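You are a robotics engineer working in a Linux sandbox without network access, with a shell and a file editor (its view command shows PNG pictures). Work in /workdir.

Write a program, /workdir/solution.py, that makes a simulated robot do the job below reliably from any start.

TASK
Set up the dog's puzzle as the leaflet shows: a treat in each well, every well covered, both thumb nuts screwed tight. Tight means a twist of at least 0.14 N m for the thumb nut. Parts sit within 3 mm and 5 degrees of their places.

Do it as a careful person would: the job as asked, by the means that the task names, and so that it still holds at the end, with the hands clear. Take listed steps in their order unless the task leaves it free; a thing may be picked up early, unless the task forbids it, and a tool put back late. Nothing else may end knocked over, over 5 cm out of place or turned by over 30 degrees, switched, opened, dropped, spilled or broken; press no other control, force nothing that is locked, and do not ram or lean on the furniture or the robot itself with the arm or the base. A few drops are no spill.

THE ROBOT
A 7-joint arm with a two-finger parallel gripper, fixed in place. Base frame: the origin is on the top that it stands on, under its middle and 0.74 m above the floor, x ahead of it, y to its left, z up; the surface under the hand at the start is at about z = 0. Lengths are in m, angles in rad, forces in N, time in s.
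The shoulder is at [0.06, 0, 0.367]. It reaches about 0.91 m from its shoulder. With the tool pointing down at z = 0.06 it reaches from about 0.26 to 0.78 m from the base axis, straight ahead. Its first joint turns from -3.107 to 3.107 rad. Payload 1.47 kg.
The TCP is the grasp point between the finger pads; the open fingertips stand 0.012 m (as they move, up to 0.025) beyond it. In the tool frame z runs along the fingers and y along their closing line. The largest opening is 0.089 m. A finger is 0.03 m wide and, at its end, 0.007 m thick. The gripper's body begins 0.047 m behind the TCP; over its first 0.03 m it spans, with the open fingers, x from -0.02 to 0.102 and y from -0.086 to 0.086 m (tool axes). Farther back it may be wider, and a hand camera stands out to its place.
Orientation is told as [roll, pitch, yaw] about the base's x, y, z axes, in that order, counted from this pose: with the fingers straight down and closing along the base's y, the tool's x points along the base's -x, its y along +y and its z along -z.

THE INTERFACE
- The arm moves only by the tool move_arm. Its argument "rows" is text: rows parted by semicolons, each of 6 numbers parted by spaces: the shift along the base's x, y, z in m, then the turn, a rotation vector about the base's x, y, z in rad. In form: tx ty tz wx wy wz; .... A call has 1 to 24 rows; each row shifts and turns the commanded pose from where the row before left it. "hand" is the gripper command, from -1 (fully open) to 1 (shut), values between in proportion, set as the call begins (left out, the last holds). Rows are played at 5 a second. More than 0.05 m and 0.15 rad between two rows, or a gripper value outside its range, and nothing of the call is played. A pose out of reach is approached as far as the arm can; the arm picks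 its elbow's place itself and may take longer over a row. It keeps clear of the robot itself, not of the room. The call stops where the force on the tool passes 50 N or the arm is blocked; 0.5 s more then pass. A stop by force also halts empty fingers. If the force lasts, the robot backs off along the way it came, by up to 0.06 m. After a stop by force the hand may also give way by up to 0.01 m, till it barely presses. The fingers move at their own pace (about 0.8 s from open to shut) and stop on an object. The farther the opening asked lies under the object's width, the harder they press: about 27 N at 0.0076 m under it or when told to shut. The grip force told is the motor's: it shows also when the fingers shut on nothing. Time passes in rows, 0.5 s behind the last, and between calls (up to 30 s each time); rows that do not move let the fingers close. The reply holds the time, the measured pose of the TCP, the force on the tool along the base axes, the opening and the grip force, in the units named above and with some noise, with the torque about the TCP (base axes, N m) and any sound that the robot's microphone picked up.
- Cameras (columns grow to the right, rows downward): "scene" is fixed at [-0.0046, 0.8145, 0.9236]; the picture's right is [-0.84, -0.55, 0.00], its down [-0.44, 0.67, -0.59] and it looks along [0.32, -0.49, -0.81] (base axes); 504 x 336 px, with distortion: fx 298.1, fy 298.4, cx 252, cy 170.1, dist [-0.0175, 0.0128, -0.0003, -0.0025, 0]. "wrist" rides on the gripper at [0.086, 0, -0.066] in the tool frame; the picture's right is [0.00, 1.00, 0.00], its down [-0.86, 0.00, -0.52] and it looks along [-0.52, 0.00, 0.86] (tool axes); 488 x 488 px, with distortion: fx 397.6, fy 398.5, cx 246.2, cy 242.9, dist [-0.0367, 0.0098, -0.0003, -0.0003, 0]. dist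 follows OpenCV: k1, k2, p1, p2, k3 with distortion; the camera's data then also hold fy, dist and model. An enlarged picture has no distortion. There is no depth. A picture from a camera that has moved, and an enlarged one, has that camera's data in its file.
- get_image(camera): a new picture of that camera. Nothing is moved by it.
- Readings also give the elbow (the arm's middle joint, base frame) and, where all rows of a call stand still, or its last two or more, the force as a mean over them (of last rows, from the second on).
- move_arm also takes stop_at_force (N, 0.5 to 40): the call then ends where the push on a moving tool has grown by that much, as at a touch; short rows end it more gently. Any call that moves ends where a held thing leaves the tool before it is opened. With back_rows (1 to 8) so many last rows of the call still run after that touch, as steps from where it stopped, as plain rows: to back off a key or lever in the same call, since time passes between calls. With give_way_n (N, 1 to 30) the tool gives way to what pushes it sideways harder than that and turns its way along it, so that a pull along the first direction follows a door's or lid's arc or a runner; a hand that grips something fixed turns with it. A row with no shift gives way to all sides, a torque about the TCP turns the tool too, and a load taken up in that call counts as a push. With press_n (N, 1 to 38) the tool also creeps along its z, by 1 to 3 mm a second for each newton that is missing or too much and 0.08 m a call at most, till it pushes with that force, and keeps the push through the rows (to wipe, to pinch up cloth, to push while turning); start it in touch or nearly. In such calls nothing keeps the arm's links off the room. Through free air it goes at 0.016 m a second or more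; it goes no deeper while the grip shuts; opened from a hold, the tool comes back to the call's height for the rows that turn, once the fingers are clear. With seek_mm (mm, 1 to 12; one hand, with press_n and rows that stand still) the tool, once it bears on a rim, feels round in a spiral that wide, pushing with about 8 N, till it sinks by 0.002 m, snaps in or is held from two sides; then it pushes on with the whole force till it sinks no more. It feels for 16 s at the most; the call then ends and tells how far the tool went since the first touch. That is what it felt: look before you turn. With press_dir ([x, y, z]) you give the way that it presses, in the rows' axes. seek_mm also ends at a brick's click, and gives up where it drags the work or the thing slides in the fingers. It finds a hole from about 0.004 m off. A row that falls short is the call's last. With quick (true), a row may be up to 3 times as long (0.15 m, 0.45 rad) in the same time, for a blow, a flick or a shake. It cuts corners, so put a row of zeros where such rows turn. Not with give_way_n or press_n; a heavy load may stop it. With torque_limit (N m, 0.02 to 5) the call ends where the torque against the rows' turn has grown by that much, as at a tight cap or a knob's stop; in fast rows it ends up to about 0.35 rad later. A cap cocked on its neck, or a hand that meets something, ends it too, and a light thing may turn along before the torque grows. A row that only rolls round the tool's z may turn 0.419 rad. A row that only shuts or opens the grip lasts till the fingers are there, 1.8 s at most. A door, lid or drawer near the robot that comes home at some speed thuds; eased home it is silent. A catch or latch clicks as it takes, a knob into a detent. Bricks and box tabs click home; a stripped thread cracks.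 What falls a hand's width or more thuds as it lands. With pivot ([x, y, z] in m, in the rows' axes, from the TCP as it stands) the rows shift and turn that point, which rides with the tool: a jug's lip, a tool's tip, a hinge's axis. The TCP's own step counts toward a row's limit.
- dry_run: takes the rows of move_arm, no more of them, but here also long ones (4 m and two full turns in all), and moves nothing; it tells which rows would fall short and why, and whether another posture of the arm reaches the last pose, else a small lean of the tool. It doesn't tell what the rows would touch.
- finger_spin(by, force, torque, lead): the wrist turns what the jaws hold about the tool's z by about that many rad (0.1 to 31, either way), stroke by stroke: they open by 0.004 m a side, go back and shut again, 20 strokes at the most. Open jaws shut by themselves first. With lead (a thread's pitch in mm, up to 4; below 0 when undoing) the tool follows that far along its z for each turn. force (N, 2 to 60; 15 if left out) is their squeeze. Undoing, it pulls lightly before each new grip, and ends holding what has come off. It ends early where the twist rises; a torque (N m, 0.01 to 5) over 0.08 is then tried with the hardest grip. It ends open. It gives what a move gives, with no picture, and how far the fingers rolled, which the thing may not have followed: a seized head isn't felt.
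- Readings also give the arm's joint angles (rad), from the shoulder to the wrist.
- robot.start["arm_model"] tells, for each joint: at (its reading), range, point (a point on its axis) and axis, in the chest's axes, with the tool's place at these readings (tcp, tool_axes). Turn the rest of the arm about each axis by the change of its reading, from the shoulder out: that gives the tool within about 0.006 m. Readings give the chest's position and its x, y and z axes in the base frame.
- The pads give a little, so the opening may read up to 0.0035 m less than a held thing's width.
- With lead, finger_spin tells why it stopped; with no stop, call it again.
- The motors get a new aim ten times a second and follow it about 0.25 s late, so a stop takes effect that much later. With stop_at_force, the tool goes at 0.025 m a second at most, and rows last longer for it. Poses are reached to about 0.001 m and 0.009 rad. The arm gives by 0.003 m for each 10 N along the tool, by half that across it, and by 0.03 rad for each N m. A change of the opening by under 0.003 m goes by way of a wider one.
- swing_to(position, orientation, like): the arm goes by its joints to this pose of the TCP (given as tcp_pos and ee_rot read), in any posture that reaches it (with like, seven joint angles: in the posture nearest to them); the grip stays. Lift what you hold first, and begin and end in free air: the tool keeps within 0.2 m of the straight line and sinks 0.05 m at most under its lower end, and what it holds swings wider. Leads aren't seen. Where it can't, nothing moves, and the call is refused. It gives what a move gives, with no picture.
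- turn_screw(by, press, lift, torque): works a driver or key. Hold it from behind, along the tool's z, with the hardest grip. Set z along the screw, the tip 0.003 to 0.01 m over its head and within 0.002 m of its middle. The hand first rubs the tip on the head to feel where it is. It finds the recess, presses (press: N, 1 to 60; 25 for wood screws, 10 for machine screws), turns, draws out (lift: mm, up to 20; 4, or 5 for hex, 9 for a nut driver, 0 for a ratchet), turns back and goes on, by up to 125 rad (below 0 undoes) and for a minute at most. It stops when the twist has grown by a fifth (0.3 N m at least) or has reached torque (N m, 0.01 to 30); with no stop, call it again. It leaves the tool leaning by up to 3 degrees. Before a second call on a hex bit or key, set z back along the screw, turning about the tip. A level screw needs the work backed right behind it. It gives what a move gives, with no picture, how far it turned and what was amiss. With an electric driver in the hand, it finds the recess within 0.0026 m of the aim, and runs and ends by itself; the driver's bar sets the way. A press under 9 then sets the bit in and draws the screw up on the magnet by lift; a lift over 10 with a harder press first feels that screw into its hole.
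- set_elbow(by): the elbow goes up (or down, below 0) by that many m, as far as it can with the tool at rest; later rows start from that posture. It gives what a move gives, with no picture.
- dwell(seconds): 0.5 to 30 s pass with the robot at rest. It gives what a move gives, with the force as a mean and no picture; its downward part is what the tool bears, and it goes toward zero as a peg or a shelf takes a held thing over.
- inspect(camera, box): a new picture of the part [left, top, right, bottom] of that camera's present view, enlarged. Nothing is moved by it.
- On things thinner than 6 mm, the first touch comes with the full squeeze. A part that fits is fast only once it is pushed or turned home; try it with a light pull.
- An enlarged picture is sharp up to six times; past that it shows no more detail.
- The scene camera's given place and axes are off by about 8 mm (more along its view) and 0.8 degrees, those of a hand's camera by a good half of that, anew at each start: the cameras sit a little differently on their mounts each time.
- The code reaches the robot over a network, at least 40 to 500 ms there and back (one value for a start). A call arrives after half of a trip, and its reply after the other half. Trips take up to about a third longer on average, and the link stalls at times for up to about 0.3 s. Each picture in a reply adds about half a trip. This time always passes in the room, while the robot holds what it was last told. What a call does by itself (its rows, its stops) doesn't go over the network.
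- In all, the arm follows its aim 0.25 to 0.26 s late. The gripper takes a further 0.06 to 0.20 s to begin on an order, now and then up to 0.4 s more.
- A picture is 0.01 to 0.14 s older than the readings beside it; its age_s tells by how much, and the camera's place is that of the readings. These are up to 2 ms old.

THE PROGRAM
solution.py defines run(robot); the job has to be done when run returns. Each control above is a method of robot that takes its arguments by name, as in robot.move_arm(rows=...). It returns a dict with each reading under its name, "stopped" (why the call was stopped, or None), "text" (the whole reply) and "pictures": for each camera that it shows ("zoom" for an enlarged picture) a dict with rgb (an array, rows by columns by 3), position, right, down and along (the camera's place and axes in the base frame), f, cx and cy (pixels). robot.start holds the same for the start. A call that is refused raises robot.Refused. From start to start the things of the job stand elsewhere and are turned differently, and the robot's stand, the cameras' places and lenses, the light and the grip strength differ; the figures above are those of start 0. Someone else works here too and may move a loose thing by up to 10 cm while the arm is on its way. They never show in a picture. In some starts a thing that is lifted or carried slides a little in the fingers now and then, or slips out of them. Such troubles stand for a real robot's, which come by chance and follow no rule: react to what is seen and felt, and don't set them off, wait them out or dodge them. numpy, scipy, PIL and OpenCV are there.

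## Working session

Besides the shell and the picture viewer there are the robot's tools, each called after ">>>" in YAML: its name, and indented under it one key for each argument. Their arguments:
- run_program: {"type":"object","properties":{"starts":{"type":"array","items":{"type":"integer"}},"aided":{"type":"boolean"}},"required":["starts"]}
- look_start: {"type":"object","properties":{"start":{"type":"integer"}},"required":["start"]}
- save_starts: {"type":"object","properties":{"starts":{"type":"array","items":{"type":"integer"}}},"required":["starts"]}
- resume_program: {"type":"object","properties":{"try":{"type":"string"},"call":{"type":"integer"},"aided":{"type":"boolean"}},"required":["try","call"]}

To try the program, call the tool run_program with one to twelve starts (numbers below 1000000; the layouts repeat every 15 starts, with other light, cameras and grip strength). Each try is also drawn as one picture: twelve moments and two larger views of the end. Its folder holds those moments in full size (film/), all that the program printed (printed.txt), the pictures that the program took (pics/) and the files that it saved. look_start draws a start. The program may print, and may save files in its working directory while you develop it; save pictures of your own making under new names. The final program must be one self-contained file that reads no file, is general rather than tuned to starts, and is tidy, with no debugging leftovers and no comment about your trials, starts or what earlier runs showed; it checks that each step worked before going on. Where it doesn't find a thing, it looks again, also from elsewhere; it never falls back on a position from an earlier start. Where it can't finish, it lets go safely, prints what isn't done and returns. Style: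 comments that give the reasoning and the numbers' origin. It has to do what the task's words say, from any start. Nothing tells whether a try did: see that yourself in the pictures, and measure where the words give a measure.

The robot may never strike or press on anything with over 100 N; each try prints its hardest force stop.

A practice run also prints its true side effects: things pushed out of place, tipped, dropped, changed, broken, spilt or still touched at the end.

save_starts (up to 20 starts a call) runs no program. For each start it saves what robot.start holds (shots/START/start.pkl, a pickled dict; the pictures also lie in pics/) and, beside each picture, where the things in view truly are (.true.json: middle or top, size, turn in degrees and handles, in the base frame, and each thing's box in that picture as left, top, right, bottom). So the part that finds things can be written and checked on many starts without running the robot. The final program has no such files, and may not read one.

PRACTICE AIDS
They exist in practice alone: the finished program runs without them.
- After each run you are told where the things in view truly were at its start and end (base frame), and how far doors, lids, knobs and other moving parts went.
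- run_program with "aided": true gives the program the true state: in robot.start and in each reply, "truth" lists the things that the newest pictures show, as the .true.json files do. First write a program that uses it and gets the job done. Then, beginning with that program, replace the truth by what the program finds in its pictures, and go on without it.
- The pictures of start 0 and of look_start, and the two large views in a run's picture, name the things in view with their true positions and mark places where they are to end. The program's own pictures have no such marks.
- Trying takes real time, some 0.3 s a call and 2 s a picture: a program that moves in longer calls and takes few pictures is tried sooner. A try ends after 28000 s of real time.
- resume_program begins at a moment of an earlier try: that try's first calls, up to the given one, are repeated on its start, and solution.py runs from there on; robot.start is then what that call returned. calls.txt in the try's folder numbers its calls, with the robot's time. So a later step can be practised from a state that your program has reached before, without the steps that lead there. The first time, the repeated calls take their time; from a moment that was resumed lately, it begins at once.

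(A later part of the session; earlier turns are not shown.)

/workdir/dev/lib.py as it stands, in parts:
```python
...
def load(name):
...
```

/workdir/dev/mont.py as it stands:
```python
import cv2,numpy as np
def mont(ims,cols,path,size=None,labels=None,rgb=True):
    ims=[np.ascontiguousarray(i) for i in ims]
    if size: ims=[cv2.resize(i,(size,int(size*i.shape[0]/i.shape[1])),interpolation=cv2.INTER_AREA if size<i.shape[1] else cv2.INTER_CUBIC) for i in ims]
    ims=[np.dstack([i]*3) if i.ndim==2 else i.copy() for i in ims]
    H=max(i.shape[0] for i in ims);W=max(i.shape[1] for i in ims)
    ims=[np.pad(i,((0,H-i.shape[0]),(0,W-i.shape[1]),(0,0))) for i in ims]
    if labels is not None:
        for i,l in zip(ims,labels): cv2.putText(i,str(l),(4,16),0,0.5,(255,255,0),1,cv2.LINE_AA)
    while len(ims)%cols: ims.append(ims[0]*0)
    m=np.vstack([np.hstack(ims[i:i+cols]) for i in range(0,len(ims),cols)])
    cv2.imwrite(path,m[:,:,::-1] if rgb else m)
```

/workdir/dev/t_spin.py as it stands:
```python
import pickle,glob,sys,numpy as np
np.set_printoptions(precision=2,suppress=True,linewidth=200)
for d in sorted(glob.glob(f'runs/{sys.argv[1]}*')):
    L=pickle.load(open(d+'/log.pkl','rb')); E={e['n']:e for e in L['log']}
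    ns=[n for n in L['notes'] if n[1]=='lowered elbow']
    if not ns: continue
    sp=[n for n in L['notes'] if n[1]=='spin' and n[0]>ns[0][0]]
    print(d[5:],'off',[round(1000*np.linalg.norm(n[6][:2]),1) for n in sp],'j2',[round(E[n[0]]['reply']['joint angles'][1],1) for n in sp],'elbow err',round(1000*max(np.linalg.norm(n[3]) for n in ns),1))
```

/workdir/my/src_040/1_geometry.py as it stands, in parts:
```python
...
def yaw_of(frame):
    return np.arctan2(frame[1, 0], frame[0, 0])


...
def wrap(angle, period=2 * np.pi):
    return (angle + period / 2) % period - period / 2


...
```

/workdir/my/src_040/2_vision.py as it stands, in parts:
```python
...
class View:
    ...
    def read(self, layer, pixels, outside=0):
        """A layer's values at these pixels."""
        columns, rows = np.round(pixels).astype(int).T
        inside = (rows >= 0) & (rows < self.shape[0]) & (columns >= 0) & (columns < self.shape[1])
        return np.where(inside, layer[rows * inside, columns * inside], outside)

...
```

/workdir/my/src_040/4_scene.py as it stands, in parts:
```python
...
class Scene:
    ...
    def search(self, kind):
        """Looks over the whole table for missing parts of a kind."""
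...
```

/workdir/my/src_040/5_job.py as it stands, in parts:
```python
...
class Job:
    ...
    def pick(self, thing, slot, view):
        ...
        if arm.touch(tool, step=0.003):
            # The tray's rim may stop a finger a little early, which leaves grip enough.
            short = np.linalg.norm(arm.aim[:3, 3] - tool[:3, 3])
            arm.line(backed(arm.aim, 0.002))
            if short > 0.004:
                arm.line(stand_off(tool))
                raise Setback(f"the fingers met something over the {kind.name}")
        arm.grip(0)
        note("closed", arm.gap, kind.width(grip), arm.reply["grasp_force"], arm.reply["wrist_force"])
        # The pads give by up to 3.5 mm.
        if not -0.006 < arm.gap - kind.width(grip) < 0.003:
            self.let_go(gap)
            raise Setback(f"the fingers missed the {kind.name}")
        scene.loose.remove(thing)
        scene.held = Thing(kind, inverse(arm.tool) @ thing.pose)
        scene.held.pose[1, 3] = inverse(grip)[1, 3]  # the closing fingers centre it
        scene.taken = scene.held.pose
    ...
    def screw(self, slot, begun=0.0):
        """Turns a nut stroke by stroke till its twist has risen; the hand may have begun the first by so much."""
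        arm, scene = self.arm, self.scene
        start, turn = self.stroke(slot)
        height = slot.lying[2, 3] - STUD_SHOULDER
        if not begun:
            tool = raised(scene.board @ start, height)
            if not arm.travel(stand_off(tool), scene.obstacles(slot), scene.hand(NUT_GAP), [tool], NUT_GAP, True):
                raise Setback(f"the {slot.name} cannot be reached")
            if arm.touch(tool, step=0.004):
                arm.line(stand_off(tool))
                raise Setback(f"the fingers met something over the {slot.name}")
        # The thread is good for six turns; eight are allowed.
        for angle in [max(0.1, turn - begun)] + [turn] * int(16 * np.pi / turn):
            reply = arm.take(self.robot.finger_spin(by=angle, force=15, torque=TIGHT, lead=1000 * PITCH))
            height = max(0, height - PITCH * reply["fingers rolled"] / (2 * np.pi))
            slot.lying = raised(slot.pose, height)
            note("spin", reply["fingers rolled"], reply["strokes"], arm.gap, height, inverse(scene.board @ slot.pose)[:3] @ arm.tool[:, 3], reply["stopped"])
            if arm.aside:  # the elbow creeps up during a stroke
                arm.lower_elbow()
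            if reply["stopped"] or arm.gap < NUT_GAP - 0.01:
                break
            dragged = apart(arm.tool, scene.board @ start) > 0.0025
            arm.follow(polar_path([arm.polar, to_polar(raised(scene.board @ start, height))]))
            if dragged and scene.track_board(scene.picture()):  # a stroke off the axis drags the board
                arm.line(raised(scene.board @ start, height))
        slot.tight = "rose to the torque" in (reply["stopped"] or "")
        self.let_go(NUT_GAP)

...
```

>>> run_program:
  starts: [300,301,302,303,304,305,306,307,308,309,310,311]

```text
start 300: the program ran to its end; ended at 1255 s after 519 calls; force stops 0; side effects: none; picture: runs/040_start300/film.png
truly, at the start (base frame, m): puzzle board middle [0.3, 0.297, 0.025], turned -89.0 degrees; bone treat middle [0.223, 0.683, 0.008], turned 106.0 degrees; bone treat middle [0.155, 0.23, 0.008], turned 106.0 degrees; bone treat middle [0.222, 0.552, 0.012], turned 90.0 degrees; bone treat middle [0.157, 0.383, 0.008], turned -61.0 degrees; bone treat middle [0.144, 0.493, 0.008], turned 103.0 degrees; puzzle slider middle [0.449, -0.118, 0.014], turned 28.0 degrees; swing cover middle [0.179, -0.131, 0.015], turned 22.0 degrees; puzzle slider middle [0.212, 0.048, 0.014], turned 122.0 degrees; swing cover middle [0.411, 0.042, 0.015], turned 57.0 degrees; bone block middle [0.463, 0.222, 0.016], turned -95.0 degrees; thumb nut middle [0.418, 0.679, 0.008], turned -134.0 degrees; thumb nut middle [0.476, 0.461, 0.008], turned -92.0 degrees; treat tray middle [0.313, 0.533, 0.005], turned -90.0 degrees
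truly, at the end (base frame, m): puzzle board middle [0.3, 0.297, 0.025], turned -90.0 degrees; puzzle slider middle [0.258, 0.228, 0.046], turned 91.0 degrees; swing cover middle [0.342, 0.233, 0.047], turned 91.0 degrees; puzzle slider middle [0.256, 0.364, 0.046], turned 90.0 degrees; swing cover middle [0.341, 0.362, 0.047], turned -90.0 degrees; bone block middle [0.257, 0.297, 0.048], turned -89.0 degrees; thumb nut middle [0.343, 0.192, 0.049], turned -79.0 degrees; thumb nut middle [0.341, 0.402, 0.049], turned -23.0 degrees; treat tray middle [0.313, 0.533, 0.005], turned -90.0 degrees; dog puzzle leaflet middle [0.621, 0.376, 0.133], turned -90.0 degrees
130 Setback: the arm fell short.
156 Setback: the arm fell short.
209 Setback: the slider has been moved.
The puzzle is set up.

start 301: the program ran to its end; ended at 1210 s after 531 calls; force stops 0; side effects: none; picture: runs/040_start301/film.png
truly, at the start (base frame, m): puzzle board middle [0.333, -0.163, 0.025], turned 141.0 degrees; bone treat middle [0.38, 0.111, 0.008], turned 154.0 degrees; bone treat middle [0.239, 0.201, 0.012], turned 124.0 degrees; bone treat middle [0.185, 0.284, 0.008], turned 175.0 degrees; bone treat middle [0.537, 0.022, 0.008], turned 175.0 degrees; bone treat middle [0.474, -0.019, 0.008], turned 96.0 degrees; puzzle slider middle [0.645, -0.361, 0.014], turned -60.0 degrees; swing cover middle [0.598, -0.504, 0.015], turned -161.0 degrees; puzzle slider middle [0.547, -0.261, 0.014], turned 32.0 degrees; swing cover middle [0.639, -0.186, 0.015], turned 148.0 degrees; bone block middle [0.774, -0.293, 0.016], turned 70.0 degrees; thumb nut middle [0.465, 0.068, 0.008], turned -168.0 degrees; thumb nut middle [0.352, 0.249, 0.008], turned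 124.0 degrees
truly, at the end (base frame, m): puzzle board middle [0.333, -0.163, 0.025], turned 141.0 degrees; puzzle slider middle [0.308, -0.087, 0.046], turned -39.0 degrees; swing cover middle [0.257, -0.155, 0.047], turned -40.0 degrees; puzzle slider middle [0.414, -0.173, 0.046], turned -39.0 degrees; swing cover middle [0.357, -0.237, 0.047], turned 141.0 degrees; bone block middle [0.361, -0.13, 0.048], turned -39.0 degrees; thumb nut middle [0.388, -0.262, 0.049], turned -118.0 degrees; thumb nut middle [0.225, -0.129, 0.049], turned 142.0 degrees; treat tray middle [0.222, 0.12, 0.005], turned -43.0 degrees
217 Setback: the bone block has been moved.
220 Setback: the bone block was not found as it had been.
The puzzle is set up.

start 302: the program ran to its end; ended at 1311 s after 493 calls; force stops 0; side effects: none; picture: runs/040_start302/film.png
truly, at the start (base frame, m): puzzle board middle [0.389, -0.035, 0.025], turned -45.0 degrees; bone treat middle [0.234, 0.386, 0.008], turned 41.0 degrees; bone treat middle [0.365, 0.203, 0.008], turned -178.0 degrees; bone treat middle [0.184, -0.169, 0.008], turned -88.0 degrees; bone treat middle [0.401, 0.134, 0.008], turned 49.0 degrees; bone treat middle [0.542, 0.029, 0.008], turned 81.0 degrees; puzzle slider middle [0.39, -0.241, 0.014], turned -52.0 degrees; swing cover middle [0.809, -0.273, 0.015], turned -169.0 degrees; puzzle slider middle [0.514, -0.208, 0.014], turned -105.0 degrees; swing cover middle [0.792, -0.108, 0.015], turned -169.0 degrees; bone block middle [0.632, -0.075, 0.016], turned 20.0 degrees; thumb nut middle [0.356, 0.272, 0.008], turned -46.0 degrees
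truly, at the end (base frame, m): puzzle board middle [0.388, -0.036, 0.025], turned -45.0 degrees; puzzle slider middle [0.31, -0.018, 0.046], turned -45.0 degrees; swing cover middle [0.464, -0.052, 0.047], turned 135.0 degrees; puzzle slider middle [0.406, -0.114, 0.046], turned -45.0 degrees; swing cover middle [0.372, 0.039, 0.047], turned -45.0 degrees; bone block middle [0.358, -0.067, 0.048], turned -45.0 degrees; thumb nut middle [0.492, -0.08, 0.049], turned -113.0 degrees; thumb nut middle [0.344, 0.068, 0.049], turned -40.0 degrees; treat tray middle [0.216, 0.145, 0.005], turned -45.0 degrees; dog puzzle leaflet middle [0.617, 0.197, 0.133], turned -45.0 degrees
The puzzle is set up.

start 303: the program ran to its end; ended at 1254 s after 524 calls; force stops 0; side effects: none; picture: runs/040_start303/film.png
truly, at the start (base frame, m): puzzle board middle [0.443, -0.147, 0.025], turned -46.0 degrees; bone treat middle [0.228, 0.047, 0.012], turned -50.0 degrees; bone treat middle [0.197, -0.139, 0.008], turned 139.0 degrees; bone treat middle [0.334, 0.055, 0.012], turned 23.0 degrees; bone treat middle [0.279, -0.191, 0.008], turned -173.0 degrees; puzzle slider middle [0.32, -0.313, 0.014], turned 86.0 degrees; swing cover middle [0.577, -0.409, 0.015], turned -115.0 degrees; puzzle slider middle [0.726, -0.17, 0.014], turned 17.0 degrees; swing cover middle [0.707, -0.298, 0.015], turned 155.0 degrees; bone block middle [0.492, 0.018, 0.016], turned -65.0 degrees; thumb nut middle [0.444, 0.114, 0.008], turned 124.0 degrees; thumb nut middle [0.193, 0.212, 0.008], turned -171.0 degrees; treat tray middle [0.251, 0.039, 0.005], turned -45.0 degrees
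truly, at the end (base frame, m): puzzle board middle [0.442, -0.148, 0.025], turned -46.0 degrees; puzzle slider middle [0.458, -0.225, 0.046], turned 134.0 degrees; swing cover middle [0.428, -0.073, 0.047], turned -47.0 degrees; puzzle slider middle [0.364, -0.129, 0.046], turned -46.0 degrees; swing cover middle [0.518, -0.166, 0.047], turned 134.0 degrees; bone block middle [0.411, -0.178, 0.048], turned -46.0 degrees; thumb nut middle [0.4, -0.043, 0.049], turned 170.0 degrees; thumb nut middle [0.545, -0.195, 0.049], turned -151.0 degrees; treat tray middle [0.251, 0.039, 0.005], turned -45.0 degrees; dog puzzle leaflet middle [0.618, 0.123, 0.133], turned -45.0 degrees
208 Setback: the slider has been moved.
341 Setback: the part has slipped out of the fingers.
The puzzle is set up.

start 304: the program ran to its end; ended at 1226 s after 518 calls; force stops 0; side effects: none; picture: runs/040_start304/film.png
truly, at the start (base frame, m): puzzle board middle [0.431, 0.123, 0.025], turned -40.0 degrees; bone treat middle [0.593, 0.009, 0.008], turned 46.0 degrees; bone treat middle [0.337, -0.043, 0.008], turned 67.0 degrees; bone treat middle [0.61, 0.263, 0.012], turned 137.0 degrees; bone treat middle [0.642, 0.052, 0.008], turned -106.0 degrees; bone treat middle [0.385, -0.12, 0.008], turned -108.0 degrees; puzzle slider middle [0.175, 0.108, 0.014], turned -7.0 degrees; swing cover middle [0.142, -0.15, 0.015], turned -146.0 degrees; puzzle slider middle [0.247, 0.002, 0.014], turned 79.0 degrees; swing cover middle [0.181, -0.281, 0.015], turned 108.0 degrees; bone block middle [0.29, -0.164, 0.016], turned -114.0 degrees; thumb nut middle [0.737, 0.355, 0.008], turned -124.0 degrees; thumb nut middle [0.783, 0.322, 0.008], turned -61.0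 degrees; dog puzzle leaflet middle [0.681, -0.112, 0.133], turned -135.0 degrees
truly, at the end (base frame, m): puzzle board middle [0.43, 0.122, 0.025], turned -40.0 degrees; puzzle slider middle [0.455, 0.045, 0.046], turned -40.0 degrees; swing cover middle [0.407, 0.196, 0.047], turned -40.0 degrees; puzzle slider middle [0.351, 0.133, 0.046], turned 140.0 degrees; swing cover middle [0.507, 0.112, 0.047], turned 140.0 degrees; bone block middle [0.403, 0.089, 0.048], turned -40.0 degrees; thumb nut middle [0.377, 0.222, 0.049], turned 7.0 degrees; thumb nut middle [0.537, 0.086, 0.049], turned -15.0 degrees; treat tray middle [0.589, 0.283, 0.005], turned -139.0 degrees; dog puzzle leaflet middle [0.681, -0.112, 0.133], turned -135.0 degrees
The puzzle is set up.

start 305: the program ran to its end; ended at 1352 s after 568 calls; force stops 0; side effects: none; picture: runs/040_start305/film.png
truly, at the start (base frame, m): puzzle board middle [0.224, -0.267, 0.025], turned -167.0 degrees; bone treat middle [0.397, 0.136, 0.008], turned -110.0 degrees; bone treat middle [0.159, -0.059, 0.008], turned -33.0 degrees; bone treat middle [0.295, 0.092, 0.008], turned 9.0 degrees; bone treat middle [0.314, -0.001, 0.012], turned -95.0 degrees; bone treat middle [0.479, -0.131, 0.008], turned -11.0 degrees; puzzle slider middle [0.246, -0.504, 0.014], turned -60.0 degrees; swing cover middle [0.182, -0.774, 0.015], turned 140.0 degrees; puzzle slider middle [0.442, -0.229, 0.014], turned 26.0 degrees; swing cover middle [0.498, -0.631, 0.015], turned 30.0 degrees; bone block middle [0.385, -0.457, 0.016], turned -50.0 degrees; thumb nut middle [0.494, 0.05, 0.008], turned -98.0 degrees; thumb nut middle [0.489, 0.172, 0.008], turned 136.0 degrees; dog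 puzzle leaflet middle [0.624, -0.25, 0.133], turned -90.0 degrees
truly, at the end (base frame, m): puzzle board middle [0.223, -0.266, 0.025], turned -167.0 degrees; puzzle slider middle [0.148, -0.239, 0.046], turned 13.0 degrees; swing cover middle [0.169, -0.321, 0.047], turned 13.0 degrees; puzzle slider middle [0.28, -0.209, 0.046], turned 13.0 degrees; swing cover middle [0.296, -0.292, 0.047], turned -167.0 degrees; bone block middle [0.215, -0.224, 0.048], turned 13.0 degrees; thumb nut middle [0.335, -0.283, 0.049], turned -64.0 degrees; thumb nut middle [0.13, -0.33, 0.049], turned 102.0 degrees; treat tray middle [0.305, -0.05, 0.005], turned -90.0 degrees; dog puzzle leaflet middle [0.624, -0.25, 0.133], turned -90.0 degrees
69 Setback: the treat cannot be reached.
384 Setback: the part has slipped out of the fingers.
The puzzle is set up.

start 306: the program ran to its end; ended at 1121 s after 474 calls; force stops 0; side effects: none; picture: runs/040_start306/film.png
truly, at the start (base frame, m): puzzle board middle [0.539, -0.247, 0.025], turned -54.0 degrees; bone treat middle [0.364, 0.078, 0.012], turned -178.0 degrees; bone treat middle [0.493, 0.15, 0.008], turned 156.0 degrees; bone treat middle [0.214, 0.21, 0.008], turned 151.0 degrees; bone treat middle [0.418, 0.34, 0.008], turned 130.0 degrees; bone treat middle [0.443, 0.201, 0.008], turned -2.0 degrees; puzzle slider middle [0.751, -0.332, 0.014], turned 30.0 degrees; swing cover middle [0.647, -0.489, 0.015], turned -17.0 degrees; puzzle slider middle [0.516, 0.059, 0.014], turned 93.0 degrees; swing cover middle [0.63, -0.009, 0.015], turned -66.0 degrees; bone block middle [0.443, -0.003, 0.016], turned 38.0 degrees; thumb nut middle [0.2, -0.118, 0.008], turned 1.0 degrees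; thumb nut middle [0.294, -0.168, 0.008], turned 62.0 degrees; treat tray middle [0.336, 0.1, 0.005], turned -47.0 degrees; dog puzzle leaflet middle [0.652, 0.217, 0.133], turned -46.0 degrees
truly, at the end (base frame, m): puzzle board middle [0.539, -0.247, 0.025], turned -54.0 degrees; puzzle slider middle [0.465, -0.217, 0.046], turned -54.0 degrees; swing cover middle [0.611, -0.275, 0.047], turned 126.0 degrees; puzzle slider middle [0.544, -0.326, 0.046], turned 126.0 degrees; swing cover middle [0.534, -0.17, 0.047], turned -55.0 degrees; bone block middle [0.505, -0.272, 0.048], turned -54.0 degrees; thumb nut middle [0.635, -0.307, 0.049], turned 80.0 degrees; thumb nut middle [0.511, -0.137, 0.049], turned 159.0 degrees; treat tray middle [0.336, 0.1, 0.005], turned -47.0 degrees; dog puzzle leaflet middle [0.652, 0.217, 0.133], turned -46.0 degrees
The puzzle is set up.

start 307: the program ran to its end; ended at 1103 s after 456 calls; force stops 0; side effects: none; picture: runs/040_start307/film.png
truly, at the start (base frame, m): puzzle board middle [0.453, -0.117, 0.025], turned -45.0 degrees; bone treat middle [0.207, 0.28, 0.008], turned 136.0 degrees; bone treat middle [0.265, 0.074, 0.012], turned -62.0 degrees; bone treat middle [0.501, 0.021, 0.008], turned 94.0 degrees; bone treat middle [0.311, -0.026, 0.008], turned 50.0 degrees; bone treat middle [0.587, -0.023, 0.008], turned -141.0 degrees; puzzle slider middle [0.32, -0.203, 0.014], turned -150.0 degrees; swing cover middle [0.571, -0.452, 0.015], turned -101.0 degrees; puzzle slider middle [0.382, -0.362, 0.014], turned 91.0 degrees; swing cover middle [0.708, -0.296, 0.015], turned -145.0 degrees; bone block middle [0.672, -0.106, 0.016], turned 0.0 degrees; thumb nut middle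 [0.171, 0.12, 0.008], turned -58.0 degrees; thumb nut middle [0.381, 0.237, 0.008], turned -66.0 degrees; dog puzzle leaflet middle [0.66, 0.155, 0.133], turned -46.0 degrees; treat tray middle [0.286, 0.074, 0.005], turned -45.0 degrees
truly, at the end (base frame, m): puzzle board middle [0.451, -0.117, 0.025], turned -45.0 degrees; puzzle slider middle [0.373, -0.099, 0.046], turned -44.0 degrees; swing cover middle [0.527, -0.133, 0.047], turned 134.0 degrees; puzzle slider middle [0.47, -0.195, 0.046], turned 135.0 degrees; swing cover middle [0.435, -0.041, 0.047], turned -45.0 degrees; bone block middle [0.421, -0.147, 0.048], turned -45.0 degrees; thumb nut middle [0.555, -0.162, 0.049], turned -1.0 degrees; thumb nut middle [0.407, -0.013, 0.049], turned -33.0 degrees; treat tray middle [0.286, 0.074, 0.005], turned -45.0 degrees; dog puzzle leaflet middle [0.66, 0.155, 0.133], turned -46.0 degrees
384 Setback: the thumb nut has been moved.
The puzzle is set up.

start 308: the program ran to its end; ended at 1229 s after 525 calls; force stops 0; side effects: none; picture: runs/040_start308/film.png
truly, at the start (base frame, m): puzzle board middle [0.325, -0.278, 0.025], turned -91.0 degrees; bone treat middle [0.304, -0.065, 0.012], turned -159.0 degrees; bone treat middle [0.103, -0.228, 0.008], turned 119.0 degrees; bone treat middle [0.466, 0.096, 0.008], turned -117.0 degrees; bone treat middle [0.385, 0.001, 0.012], turned -78.0 degrees; bone treat middle [0.452, -0.168, 0.008], turned -78.0 degrees; puzzle slider middle [0.473, -0.327, 0.014], turned 63.0 degrees; swing cover middle [0.063, -0.491, 0.015], turned -2.0 degrees; puzzle slider middle [0.231, -0.592, 0.014], turned 176.0 degrees; swing cover middle [0.426, -0.639, 0.015], turned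 -18.0 degrees; bone block middle [0.574, -0.532, 0.016], turned 5.0 degrees; thumb nut middle [0.459, -0.005, 0.008], turned 162.0 degrees; thumb nut middle [0.288, 0.088, 0.008], turned -5.0 degrees; dog puzzle leaflet middle [0.624, -0.25, 0.133], turned -90.0 degrees; treat tray middle [0.305, -0.05, 0.005], turned -90.0 degrees
truly, at the end (base frame, m): puzzle board middle [0.325, -0.278, 0.025], turned -91.0 degrees; puzzle slider middle [0.283, -0.21, 0.046], turned 89.0 degrees; swing cover middle [0.365, -0.344, 0.047], turned 89.0 degrees; puzzle slider middle [0.281, -0.345, 0.046], turned -91.0 degrees; swing cover middle [0.368, -0.214, 0.047], turned -91.0 degrees; bone block middle [0.281, -0.278, 0.048], turned -91.0 degrees; thumb nut middle [0.368, -0.174, 0.049], turned -146.0 degrees; thumb nut middle [0.365, -0.384, 0.049], turned 10.0 degrees; treat tray middle [0.305, -0.05, 0.005], turned -90.0 degrees; dog puzzle leaflet middle [0.624, -0.25, 0.133], turned -90.0 degrees
258 Setback: stopped in row 20: the held thing left the tool; the commanded pose is now the measured one.
340 Setback: the swing cover has been moved.
The puzzle is set up.

start 309: the program ran to its end; ended at 1280 s after 476 calls; force stops 0; side effects: none; picture: runs/040_start309/film.png
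truly, at the start (base frame, m): puzzle board middle [0.305, -0.39, 0.025], turned -92.0 degrees; bone treat middle [0.155, -0.214, 0.008], turned 45.0 degrees; bone treat middle [0.48, -0.085, 0.008], turned 101.0 degrees; bone treat middle [0.446, -0.442, 0.008], turned -47.0 degrees; bone treat middle [0.281, -0.118, 0.012], turned 113.0 degrees; bone treat middle [0.481, -0.354, 0.008], turned 43.0 degrees; puzzle slider middle [0.455, -0.523, 0.014], turned 26.0 degrees; swing cover middle [0.45, -0.691, 0.015], turned -64.0 degrees; puzzle slider middle [0.125, -0.313, 0.014], turned -114.0 degrees; swing cover middle [0.325, -0.646, 0.015], turned -62.0 degrees; bone block middle [0.146, -0.74, 0.016], turned -56.0 degrees; thumb nut middle [0.31, -0.001, 0.008], turned -79.0 degrees; thumb nut middle [0.461, 0.055, 0.008], turned 104.0 degrees; treat tray middle [0.305, -0.14, 0.005], turned -95.0 degrees; dog puzzle leaflet middle [0.624, -0.308, 0.133], turned -90.0 degrees
truly, at the end (base frame, m): puzzle board middle [0.304, -0.389, 0.025], turned -92.0 degrees; puzzle slider middle [0.258, -0.456, 0.046], turned 88.0 degrees; swing cover middle [0.343, -0.456, 0.047], turned 88.0 degrees; puzzle slider middle [0.264, -0.319, 0.046], turned -92.0 degrees; swing cover middle [0.348, -0.326, 0.047], turned -92.0 degrees; bone block middle [0.261, -0.388, 0.048], turned -92.0 degrees; thumb nut middle [0.35, -0.286, 0.049], turned -49.0 degrees; thumb nut middle [0.342, -0.496, 0.049], turned 117.0 degrees; treat tray middle [0.305, -0.14, 0.005], turned -95.0 degrees; dog puzzle leaflet middle [0.624, -0.308, 0.133], turned -90.0 degrees
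The puzzle is set up.

start 310: the program ran to its end; ended at 1171 s after 472 calls; force stops 0; side effects: none; picture: runs/040_start310/film.png
truly, at the start (base frame, m): puzzle board middle [0.328, 0.301, 0.025], turned -7.0 degrees; bone treat middle [0.268, 0.44, 0.008], turned 22.0 degrees; bone treat middle [0.195, 0.485, 0.008], turned -83.0 degrees; bone treat middle [-0.007, 0.294, 0.012], turned 71.0 degrees; bone treat middle [0.016, 0.377, 0.012], turned -124.0 degrees; puzzle slider middle [0.524, 0.122, 0.014], turned 84.0 degrees; swing cover middle [0.721, 0.181, 0.015], turned 48.0 degrees; puzzle slider middle [0.388, 0.106, 0.014], turned 39.0 degrees; swing cover middle [0.709, 0.394, 0.015], turned 18.0 degrees; bone block middle [0.584, 0.368, 0.016], turned -55.0 degrees; thumb nut middle [-0.02, 0.516, 0.008], turned 61.0 degrees; thumb nut middle [0.065, 0.477, 0.008], turned 43.0 degrees
truly, at the end (base frame, m): puzzle board middle [0.328, 0.301, 0.025], turned -7.0 degrees; puzzle slider middle [0.39, 0.25, 0.046], turned 173.0 degrees; swing cover middle [0.397, 0.334, 0.047], turned 173.0 degrees; puzzle slider middle [0.254, 0.268, 0.046], turned -7.0 degrees; swing cover middle [0.268, 0.35, 0.047], turned -8.0 degrees; bone block middle [0.323, 0.259, 0.048], turned 173.0 degrees; thumb nut middle [0.437, 0.329, 0.049], turned 85.0 degrees; thumb nut middle [0.229, 0.356, 0.049], turned 70.0 degrees; treat tray middle [0.05, 0.305, 0.005], turned 0.0 degrees; dog puzzle leaflet middle [0.25, 0.624, 0.133], turned 0.0 degrees
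The puzzle is set up.

start 311: the program ran to its end; ended at 1114 s after 469 calls; force stops 0; side effects: none; picture: runs/040_start311/film.png
truly, at the start (base frame, m): puzzle board middle [0.436, 0.342, 0.025], turned 92.0 degrees; bone treat middle [0.093, 0.458, 0.008], turned 26.0 degrees; bone treat middle [0.127, 0.229, 0.012], turned 171.0 degrees; bone treat middle [0.27, 0.131, 0.008], turned 146.0 degrees; bone treat middle [0.274, 0.324, 0.008], turned -179.0 degrees; bone treat middle [0.284, 0.396, 0.008], turned 147.0 degrees; puzzle slider middle [0.595, 0.085, 0.014], turned 71.0 degrees; swing cover middle [0.738, 0.161, 0.015], turned -154.0 degrees; puzzle slider middle [0.624, 0.302, 0.014], turned 98.0 degrees; swing cover middle [0.729, 0.452, 0.015], turned -163.0 degrees; bone block middle [0.582, 0.43, 0.016], turned 75.0 degrees; thumb nut middle [-0.06, 0.365, 0.008], turned 126.0 degrees; thumb nut middle [0.155, 0.439, 0.008], turned 105.0 degrees; dog puzzle leaflet middle [0.377, 0.605, 0.133], turned -2.0 degrees; treat tray middle [0.104, 0.251, 0.005], turned 12.0 degrees
truly, at the end (base frame, m): puzzle board middle [0.435, 0.341, 0.025], turned 92.0 degrees; puzzle slider middle [0.476, 0.41, 0.046], turned 92.0 degrees; swing cover middle [0.391, 0.404, 0.047], turned -88.0 degrees; puzzle slider middle [0.481, 0.276, 0.046], turned 92.0 degrees; swing cover middle [0.396, 0.275, 0.047], turned 92.0 degrees; bone block middle [0.479, 0.343, 0.048], turned 92.0 degrees; thumb nut middle [0.389, 0.444, 0.049], turned 162.0 degrees; thumb nut middle [0.398, 0.234, 0.049], turned 125.0 degrees; dog puzzle leaflet middle [0.377, 0.605, 0.133], turned -2.0 degrees; treat tray middle [0.104, 0.251,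 0.005], turned 12.0 degrees
325 Setback: the thumb nut is off the axis that the hand turns about.
The puzzle is set up.
```

```bash
cd /workdir && ls runs/040_start308 && cat dev/ends.py | head -40 && python3 dev/t_spin.py 040 2>&1 | tail -40
```

```text
calls.txt
film
film.png
log.pkl
pics
printed.txt
solution.py
# last pictures of runs that stopped, with what the program believed
exec(open('dev/lib.py').read())
import os
ims=[]
for a in sys.argv[1:]:
    run,n=a.split(':'); n=int(n)
    L,cam,V=load(run)
    ns=[x for x in L['notes'] if x[1] in('fallen','measure') and x[0]<=n][-1]
    k=KN[ns[2]]; P=ns[3]; cen=moved(P,(k.corners.min(0)+k.corners.max(0))/2)
    b=[c['board'] for c in L['cases'] if c['n']<=n][-1]
    print(run,ns[:3],'at',np.round(cen,3).tolist(),'r %.2f'%radius_of(cen),'inb',1000*moved(inverse(b),cen),'tilt %.0f'%np.degrees(tilt_of(P)),'xaxis in board',np.round((inverse(b)@P)[:3,0],2).tolist())
    for m in [m for m in V if m<=ns[0]][-2:]:
        v=V[m]; x,y=v.project(cen[None])[0].astype(int); h=110
        x=np.clip(x,h,488-h); y=np.clip(y,h,488-h)
        im=overlay(v,[(part_px(v,k,P),(255,0,255))],2,(x-h,y-h,x+h,y+h)); cv2.putText(im,f'{run[9:]}:{m}',(2,22),0,0.8,(255,255,255),2); ims.append(im)
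mont(ims,6,'my/show.png',260)
040_start301 off [np.float64(0.5), np.float64(0.4), np.float64(0.3), np.float64(0.6), np.float64(0.4), np.float64(0.4), np.float64(0.4), np.float64(0.7), np.float64(0.4), np.float64(0.8), np.float64(0.3), np.float64(0.5), np.float64(0.4), np.float64(0.6)] j2 [0.8, 0.8, 0.8, 0.9, 0.8, 0.8, 0.8, 0.8, 0.8, 0.8, 0.7, 0.7, 0.8, 1.1] elbow err 0.7
```

View /workdir/runs/040_start308/film.png

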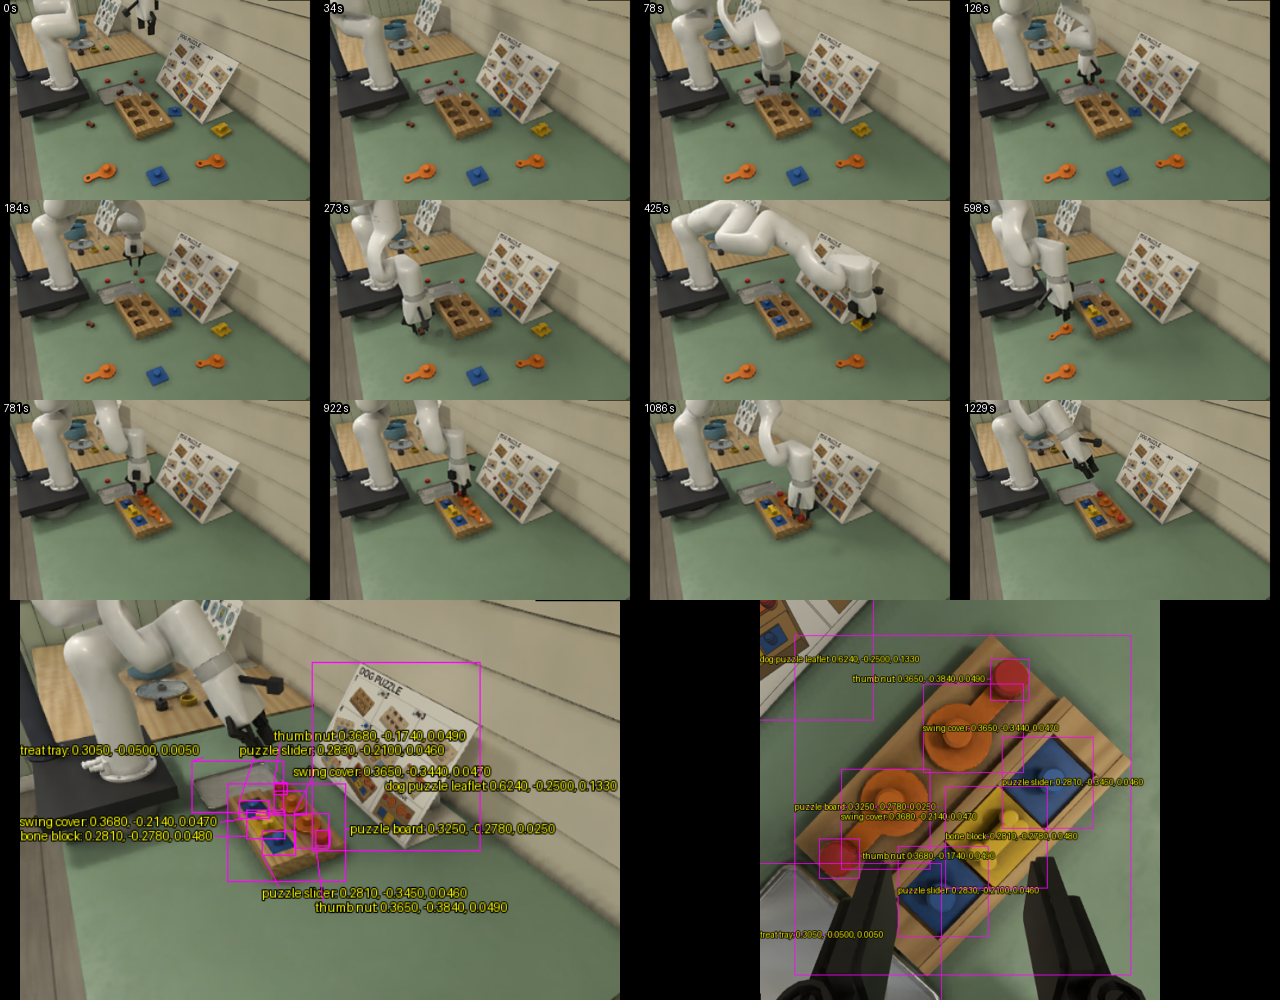

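```bash
cd /workdir && tail -5 runs/040_start308/printed.txt | cut -c1-300; ls runs/040_start308/film; ls runs | tail -14; ls dev; tail -8 runs/040_start308/calls.txt | cut -c1-250
```

```text
258 Setback: stopped in row 20: the held thing left the tool; the commanded pose is now the measured one.
340 Setback: the swing cover has been moved.
The puzzle is set up.
00_0s.png
01_34s.png
02_78s.png
03_126s.png
04_184s.png
05_273s.png
06_425s.png
07_598s.png
08_781s.png
09_922s.png
10_1086s.png
11_1229s.png
039_start46
039_start61
040_start300
040_start301
040_start302
040_start303
040_start304
040_start305
040_start306
040_start307
040_start308
040_start309
040_start310
040_start311
2_vision_old.py
ba2.py
ba_board.py
ba_parts.py
col.py
drop.py
e1.py
e2.py
e3.py
e4.py
e5.py
e6.py
e7.py
e8.py
ends.py
exp_nut.py
falls.py
geo.py
hooks.py
hues.py
kin.py
lag.py
lib.py
lib0.py
lint.py
mkresume.py
mont.py
nudge.py
obst.py
picks.py
post.py
show.py
skip.py
skip_nuts.py
slips.py
spin.py
sub.py
t_block.py
t_cal.py
t_cal2.py
t_cal3.py
t_fallen.py
t_fitted.py
t_held.py
t_held2.py
t_held3.py
t_leaflet.py
t_leaflet2.py
t_leafsame.py
t_mount.py
t_nut.py
t_nut2.py
t_pinv.py
t_reach.py
t_right.py
t_room.py
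t_self.py
t_self2.py
t_spin.py
t_stray.py
t_survey.py
t_track.py
t_track2.py
twist.py
v_fail.py
v_fitted.py
v_held.py
v_track.py
518 1220.2 s finger_spin
519 1221.5 s move_arm
520 1222.9 s move_arm
521 1223.0 s get_image
522 1223.3 s dry_run
523 1226.9 s move_arm
524 1227.0 s get_image
525 1228.5 s move_arm
```

```bash
cd /workdir && cat > dev/t_end.py <<'EOF'
# offsets of the true end positions from the leaflet's places; reads "start: x y yaw ; ..." lines
import sys, re, numpy as np
for line in open(sys.argv[1]):
    name, rest = line.split(':', 1)
    items = [i.split() for i in rest.split(';')]
    bx, by, byaw = map(float, items[0][1:4]); a = np.radians(byaw)
    R = np.array([[np.cos(a), -np.sin(a)], [np.sin(a), np.cos(a)]])
    want = {'s': [(-.068, -.043), (.068, -.043)], 'b': [(0, -.043)], 'c': [(-.065, .042), (.065, .042)], 'n': [(-.105, .042), (.105, .042)]}
    out = []
    for k, x, y, yaw in items[1:]:
        p = R.T @ (float(x) - bx, float(y) - by)
        d = min(np.linalg.norm(p - w) for w in want[k])
        t = 0 if k == 'n' else abs((float(yaw) - byaw + 90) % 180 - 90)
        out.append((d * 1000, t))
    out = np.array(out)
    print(name, len(out), 'parts; worst %.1f mm, %.0f deg' % tuple(out.max(0)), np.round(out[:, 0], 1).tolist())
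EOF
cat > my/end040.txt <<'EOF'
300: B 0.3 0.297 -90; s 0.258 0.228 91; c 0.342 0.233 91; s 0.256 0.364 90; c 0.341 0.362 -90; b 0.257 0.297 -89; n 0.343 0.192 0; n 0.341 0.402 0
301: B 0.333 -0.163 141; s 0.308 -0.087 -39; c 0.257 -0.155 -40; s 0.414 -0.173 -39; c 0.357 -0.237 141; b 0.361 -0.13 -39; n 0.388 -0.262 0; n 0.225 -0.129 0
302: B 0.388 -0.036 -45; s 0.31 -0.018 -45; c 0.464 -0.052 135; s 0.406 -0.114 -45; c 0.372 0.039 -45; b 0.358 -0.067 -45; n 0.492 -0.08 0; n 0.344 0.068 0
303: B 0.442 -0.148 -46; s 0.458 -0.225 134; c 0.428 -0.073 -47; s 0.364 -0.129 -46; c 0.518 -0.166 134; b 0.411 -0.178 -46; n 0.4 -0.043 0; n 0.545 -0.195 0
304: B 0.43 0.122 -40; s 0.455 0.045 -40; c 0.407 0.196 -40; s 0.351 0.133 140; c 0.507 0.112 140; b 0.403 0.089 -40; n 0.377 0.222 0; n 0.537 0.086 0
305: B 0.223 -0.266 -167; s 0.148 -0.239 13; c 0.169 -0.321 13; s 0.28 -0.209 13; c 0.296 -0.292 -167; b 0.215 -0.224 13; n 0.335 -0.283 0; n 0.13 -0.33 0
306: B 0.539 -0.247 -54; s 0.465 -0.217 -54; c 0.611 -0.275 126; s 0.544 -0.326 126; c 0.534 -0.17 -55; b 0.505 -0.272 -54; n 0.635 -0.307 0; n 0.511 -0.137 0
307: B 0.451 -0.117 -45; s 0.373 -0.099 -44; c 0.527 -0.133 134; s 0.47 -0.195 135; c 0.435 -0.041 -45; b 0.421 -0.147 -45; n 0.555 -0.162 0; n 0.407 -0.013 0
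308: B 0.325 -0.278 -91; s 0.283 -0.21 89; c 0.365 -0.344 89; s 0.281 -0.345 -91; c 0.368 -0.214 -91; b 0.281 -0.278 -91; n 0.368 -0.174 0; n 0.365 -0.384 0
309: B 0.304 -0.389 -92; s 0.258 -0.456 88; c 0.343 -0.456 88; s 0.264 -0.319 -92; c 0.348 -0.326 -92; b 0.261 -0.388 -92; n 0.35 -0.286 0; n 0.342 -0.496 0
310: B 0.328 0.301 -7; s 0.39 0.25 173; c 0.397 0.334 173; s 0.254 0.268 -7; c 0.268 0.35 -8; b 0.323 0.259 173; n 0.437 0.329 0; n 0.229 0.356 0
311: B 0.435 0.341 92; s 0.476 0.41 92; c 0.391 0.404 -88; s 0.481 0.276 92; c 0.396 0.275 92; b 0.479 0.343 92; n 0.389 0.444 0; n 0.398 0.234 0
EOF
python3 dev/t_end.py my/end040.txt; cat dev/hooks.py | head -70; cat dev/t_nut.py
```

```text
300 7 parts; worst 1.4 mm, 1 deg [1.4, 1.0, 1.4, 1.0, 0.0, 1.0, 1.0]
301 7 parts; worst 1.3 mm, 1 deg [0.8, 1.0, 1.3, 0.5, 1.0, 0.3, 0.6]
302 7 parts; worst 0.7 mm, 0 deg [0.6, 0.4, 0.6, 0.7, 0.7, 0.6, 0.6]
303 7 parts; worst 1.8 mm, 1 deg [1.8, 1.3, 0.2, 0.8, 0.1, 0.8, 0.7]
304 7 parts; worst 0.8 mm, 0 deg [0.7, 0.2, 0.8, 0.4, 0.6, 0.6, 0.8]
305 7 parts; worst 1.7 mm, 0 deg [1.0, 0.6, 0.5, 0.4, 1.7, 0.4, 0.6]
306 7 parts; worst 1.3 mm, 1 deg [0.8, 0.2, 1.3, 0.8, 0.8, 0.4, 0.4]
307 7 parts; worst 1.4 mm, 1 deg [0.6, 0.4, 1.4, 0.4, 0.6, 0.5, 0.6]
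308 7 parts; worst 1.3 mm, 0 deg [0.8, 0.9, 0.3, 0.3, 1.3, 0.9, 0.3]
309 7 parts; worst 0.9 mm, 0 deg [0.8, 0.9, 0.8, 0.6, 0.5, 0.6, 0.7]
310 7 parts; worst 1.9 mm, 1 deg [0.3, 1.0, 1.9, 0.9, 0.7, 1.0, 0.5]
311 7 parts; worst 1.6 mm, 0 deg [0.6, 0.6, 1.6, 0.8, 1.1, 0.6, 1.4]

# ---- dev hooks
import pickle as _pk, time as _tm, traceback as _tb
_LOG=[]
_real_run=run
class _Spy:
    def __init__(s,rb): s._rb=rb; s.start=rb.start; s.Refused=rb.Refused; s.last=rb.start
    def __getattr__(s,n):
        f=getattr(s._rb,n)
        def g(**k):
            r=f(**k)
            import sys
            st=[]; fr=sys._getframe(1)
            while fr and len(st)<5: st.append(fr.f_code.co_name); fr=fr.f_back
            if 'tcp_pos' in r: s.last=r
            _LOG.append(dict(n=len(_LOG)+1,call=n,args=k,stack=st,reply=r,gap=s.last['finger_gap']))
            return r
        return g
def run(robot):
    np.set_printoptions(precision=1,suppress=True,linewidth=160)
    try: _real_run(_Spy(robot))
    except Exception: print(_tb.format_exc()[-420:])
    finally: _pk.dump(dict(start=robot.start,log=_LOG,notes=_NOTES,cases=_CASES),open('log.pkl','wb'))
_NOTES=[]
def _plain(a):
    if isinstance(a,(list,tuple)): return [_plain(x) for x in a]
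    if isinstance(a,Fit): return dict(share=round(float(a.share),2),misfit=round(float(a.misfit),2),values=a.values.copy())
    if isinstance(a,np.ndarray): return a.copy()
    if isinstance(a,(Thing,Slot,Kind,Exception)): return str(getattr(a,'name',None) or getattr(getattr(a,'kind',None),'name',None) or a)
    return a
def note(*a):
    _NOTES.append([len(_LOG)]+_plain(a))
    if a[0] in ('setback','not caught'): print(len(_LOG),'' if a[0]=='setback' else a[0],end='')
_t0=_tm.time()
_CASES=[]
_pic=Scene.picture
def _picture(self):
    v=_pic(self); v.n=len(_LOG); return v
Scene.picture=_picture
def _pack(a):
    if isinstance(a,View): return ('view',a.n)
    if isinstance(a,Slot): return ('slot',a.name)
    if isinstance(a,Thing): return ('thing',a.kind.name,a.pose.copy(),a.match)
    if isinstance(a,Kind): return ('kind',a.name)
    if isinstance(a,list): return ('list',[_pack(x) for x in a])
    return ('raw',a)
def _snap(name):
    f=getattr(Scene,name)
    def g(self,*a,**k):
        c=lambda x: None if x is None else x.copy()
        st=dict(n=len(_LOG),name=name,leaflet=c(self.leaflet),board=c(self.board),mount=self.camera.mount.copy(),gains=self.camera.gains.copy(),
                slots=[(c(s.lying),s.tight,s.done) for s in self.slots],held=_pack(self.held),taken=c(self.taken),loose=_pack(self.loose),args=_pack(list(a)),kw=k)
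        _CASES.append(st)
        r=f(self,*a,**k); st['result']=r if isinstance(r,(bool,np.bool_)) else None
        return r
    setattr(Scene,name,g)
for _n in ('measure','measure_held','measure_fitted','track_board','notice','examine_fallen'): _snap(_n)
exec(open('dev/lib.py').read())
import os
for r in sys.argv[1:]:
  for d in sorted(glob.glob(f'runs/{r}*')):
    if not os.path.exists(d+'/log.pkl'): continue
    L=pickle.load(open(d+'/log.pkl','rb')); N=L['notes']; E={e['n']:e for e in L['log']}
    for i,n in enumerate(N):
        if n[1]=='lowered' and i+1<len(N) and N[i+1][1]=='spin':
            sp=[]
            for m in N[i+1:]:
                if m[1]=='spin': sp.append(m)
                elif m[1]!='track': break
            h=[m for m in N[:i] if m[1]=='held'][-1][3]
            e=E[n[0]]['reply']
            print(d[5:8],d[14:],n[0],'r%.2f'%radius_of(e['tcp_pos']),'held',(1000*h[:2,3]).round(1),'low',(1000*n[2]).round(1),'first',(1000*sp[0][6]).round(1),'2nd',(1000*sp[1][6]).round(1) if len(sp)>1 else None,len(sp),'max %.1f'%max(1000*np.linalg.norm(m[6][:2]) for m in sp),(sp[-1][7] or '')[:12])
```

```bash
cd /workdir && cat > dev/t_final.py <<'EOF'
exec(open('dev/lib.py').read())
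import os
for r in sys.argv[1:]:
  for d in sorted(glob.glob(f'runs/{r}*')):
    if not os.path.exists(d+'/log.pkl'): continue
    L=pickle.load(open(d+'/log.pkl','rb')); N=L['notes']
    sp=[e for e in L['log'] if e['call']=='finger_spin']
    runs=[];tot=0
    for e in sp:
        tot+=e['reply']['fingers rolled']
        if e['reply']['stopped']: runs.append((round(tot/6.283,1),e['reply']['stopped'][:60])); tot=0
    tr={}
    for n in N:
        if n[1]=='fitted' and 'treat' in n[2]: tr[n[2]]=(round(1000*np.linalg.norm(n[3][:2,3]),1),n[4]['share'])
    snd=[(e['n'],e['reply']['text'][e['reply']['text'].find('ound'):][:50]) for e in L['log'] if 'ound' in e['reply'].get('text','') and e['call']!='dry_run' and re.search('[Ss]ound',e['reply']['text'])] if 0 else ''
    f=max(np.linalg.norm(e['reply']['wrist_force']) for e in L['log'] if 'wrist_force' in e['reply'])
    print(d[14:],runs,'treats',[v[0] for v in tr.values()],'maxF %.0f'%f)
    del L
EOF
python3 dev/t_final.py 040 | sed 's/np.float64//g'
```

```text
300 [(5.8, 'the twist at the wrist rose to the torque asked for'), (5.8, 'the twist at the wrist rose to the torque asked for')] treats [(0.8), (0.9), (0.2), (1.5), (1.1)] maxF 5
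301 [(5.8, 'the twist at the wrist rose to the torque asked for'), (5.7, 'the twist at the wrist rose to the torque asked for')] treats [(0.6), (2.6), (1.0), (1.1), (1.1)] maxF 5
302 [(5.9, 'the twist at the wrist rose to the torque asked for'), (5.7, 'the twist at the wrist rose to the torque asked for')] treats [(1.2), (1.6), (0.9), (1.6), (0.3)] maxF 7
303 [(6.2, 'the twist at the wrist rose to the torque asked for'), (5.7, 'the twist at the wrist rose to the torque asked for')] treats [(1.0), (0.9), (1.1), (1.1), (0.9)] maxF 4
304 [(5.8, 'the twist at the wrist rose to the torque asked for'), (5.7, 'the twist at the wrist rose to the torque asked for')] treats [(1.0), (0.5), (0.6), (1.9), (0.9)] maxF 5
305 [(5.7, 'the twist at the wrist rose to the torque asked for'), (5.8, 'the twist at the wrist rose to the torque asked for')] treats [(1.7), (0.3), (0.6), (0.2), (0.1)] maxF 5
306 [(5.8, 'the twist at the wrist rose to the torque asked for'), (5.7, 'the twist at the wrist rose to the torque asked for')] treats [(1.0), (1.3), (0.9), (0.6), (0.5)] maxF 5
307 [(5.8, 'the twist at the wrist rose to the torque asked for'), (5.7, 'the twist at the wrist rose to the torque asked for')] treats [(1.9), (0.9), (1.5), (1.6), (1.2)] maxF 5
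308 [(5.8, 'the twist at the wrist rose to the torque asked for'), (5.8, 'the twist at the wrist rose to the torque asked for')] treats [(1.4), (1.1), (0.8), (1.9), (2.0)] maxF 3
309 [(5.7, 'the twist at the wrist rose to the torque asked for'), (5.7, 'the twist at the wrist rose to the torque asked for')] treats [(2.3), (1.6), (1.7), (2.5), (1.8)] maxF 7
310 [(5.8, 'the twist at the wrist rose to the torque asked for'), (5.8, 'the twist at the wrist rose to the torque asked for')] treats [(0.7), (1.2), (1.0), (1.0), (0.9)] maxF 5
311 [(5.7, 'the twist at the wrist rose to the torque asked for'), (5.8, 'the twist at the wrist rose to the torque asked for')] treats [(3.1), (1.1), (0.7), (0.1), (1.4)] maxF 3
```

```bash
cd /workdir && cat > dev/t_treat.py <<'EOF'
exec(open('dev/lib.py').read())
import os
A=[]
for r in sys.argv[1:]:
  for d in sorted(glob.glob(f'runs/{r}*')):
    if not os.path.exists(d+'/log.pkl'): continue
    L=pickle.load(open(d+'/log.pkl','rb')); N=L['notes']
    tr={}
    for n in N:
        if n[1]=='fitted' and 'treat' in n[2]: tr[n[2]]=(*(1000*n[3][:2,3]),np.degrees(wrap(yaw_of(n[3]),np.pi)),n[4]['share'],n[0])
    for k,v in tr.items():
        A.append(v)
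        if np.hypot(*v[:2])>2.2 or abs(v[2])>4: print(d[5:],k,np.round(v,2))
    del L
A=np.array(A); print(len(A),'mean',A.mean(0).round(2),'sd',A.std(0).round(2))
EOF
python3 dev/t_treat.py 040
```

```text
040_start301 treat in the front middle well [ 0.7 -2.5  3.5  0.9 80. ]
040_start309 treat in the front left well [ 2.3 -0.6 -0.5  0.9 58. ]
040_start309 treat in the back left well [  1.1   2.3   0.7   0.9 119. ]
040_start311 treat in the front left well [ 0.8 -3.  -0.8  0.9 63. ]
60 mean [  0.6  -0.    0.    0.9 117.3] sd [ 0.8  0.8  0.8  0.  41.7]
```

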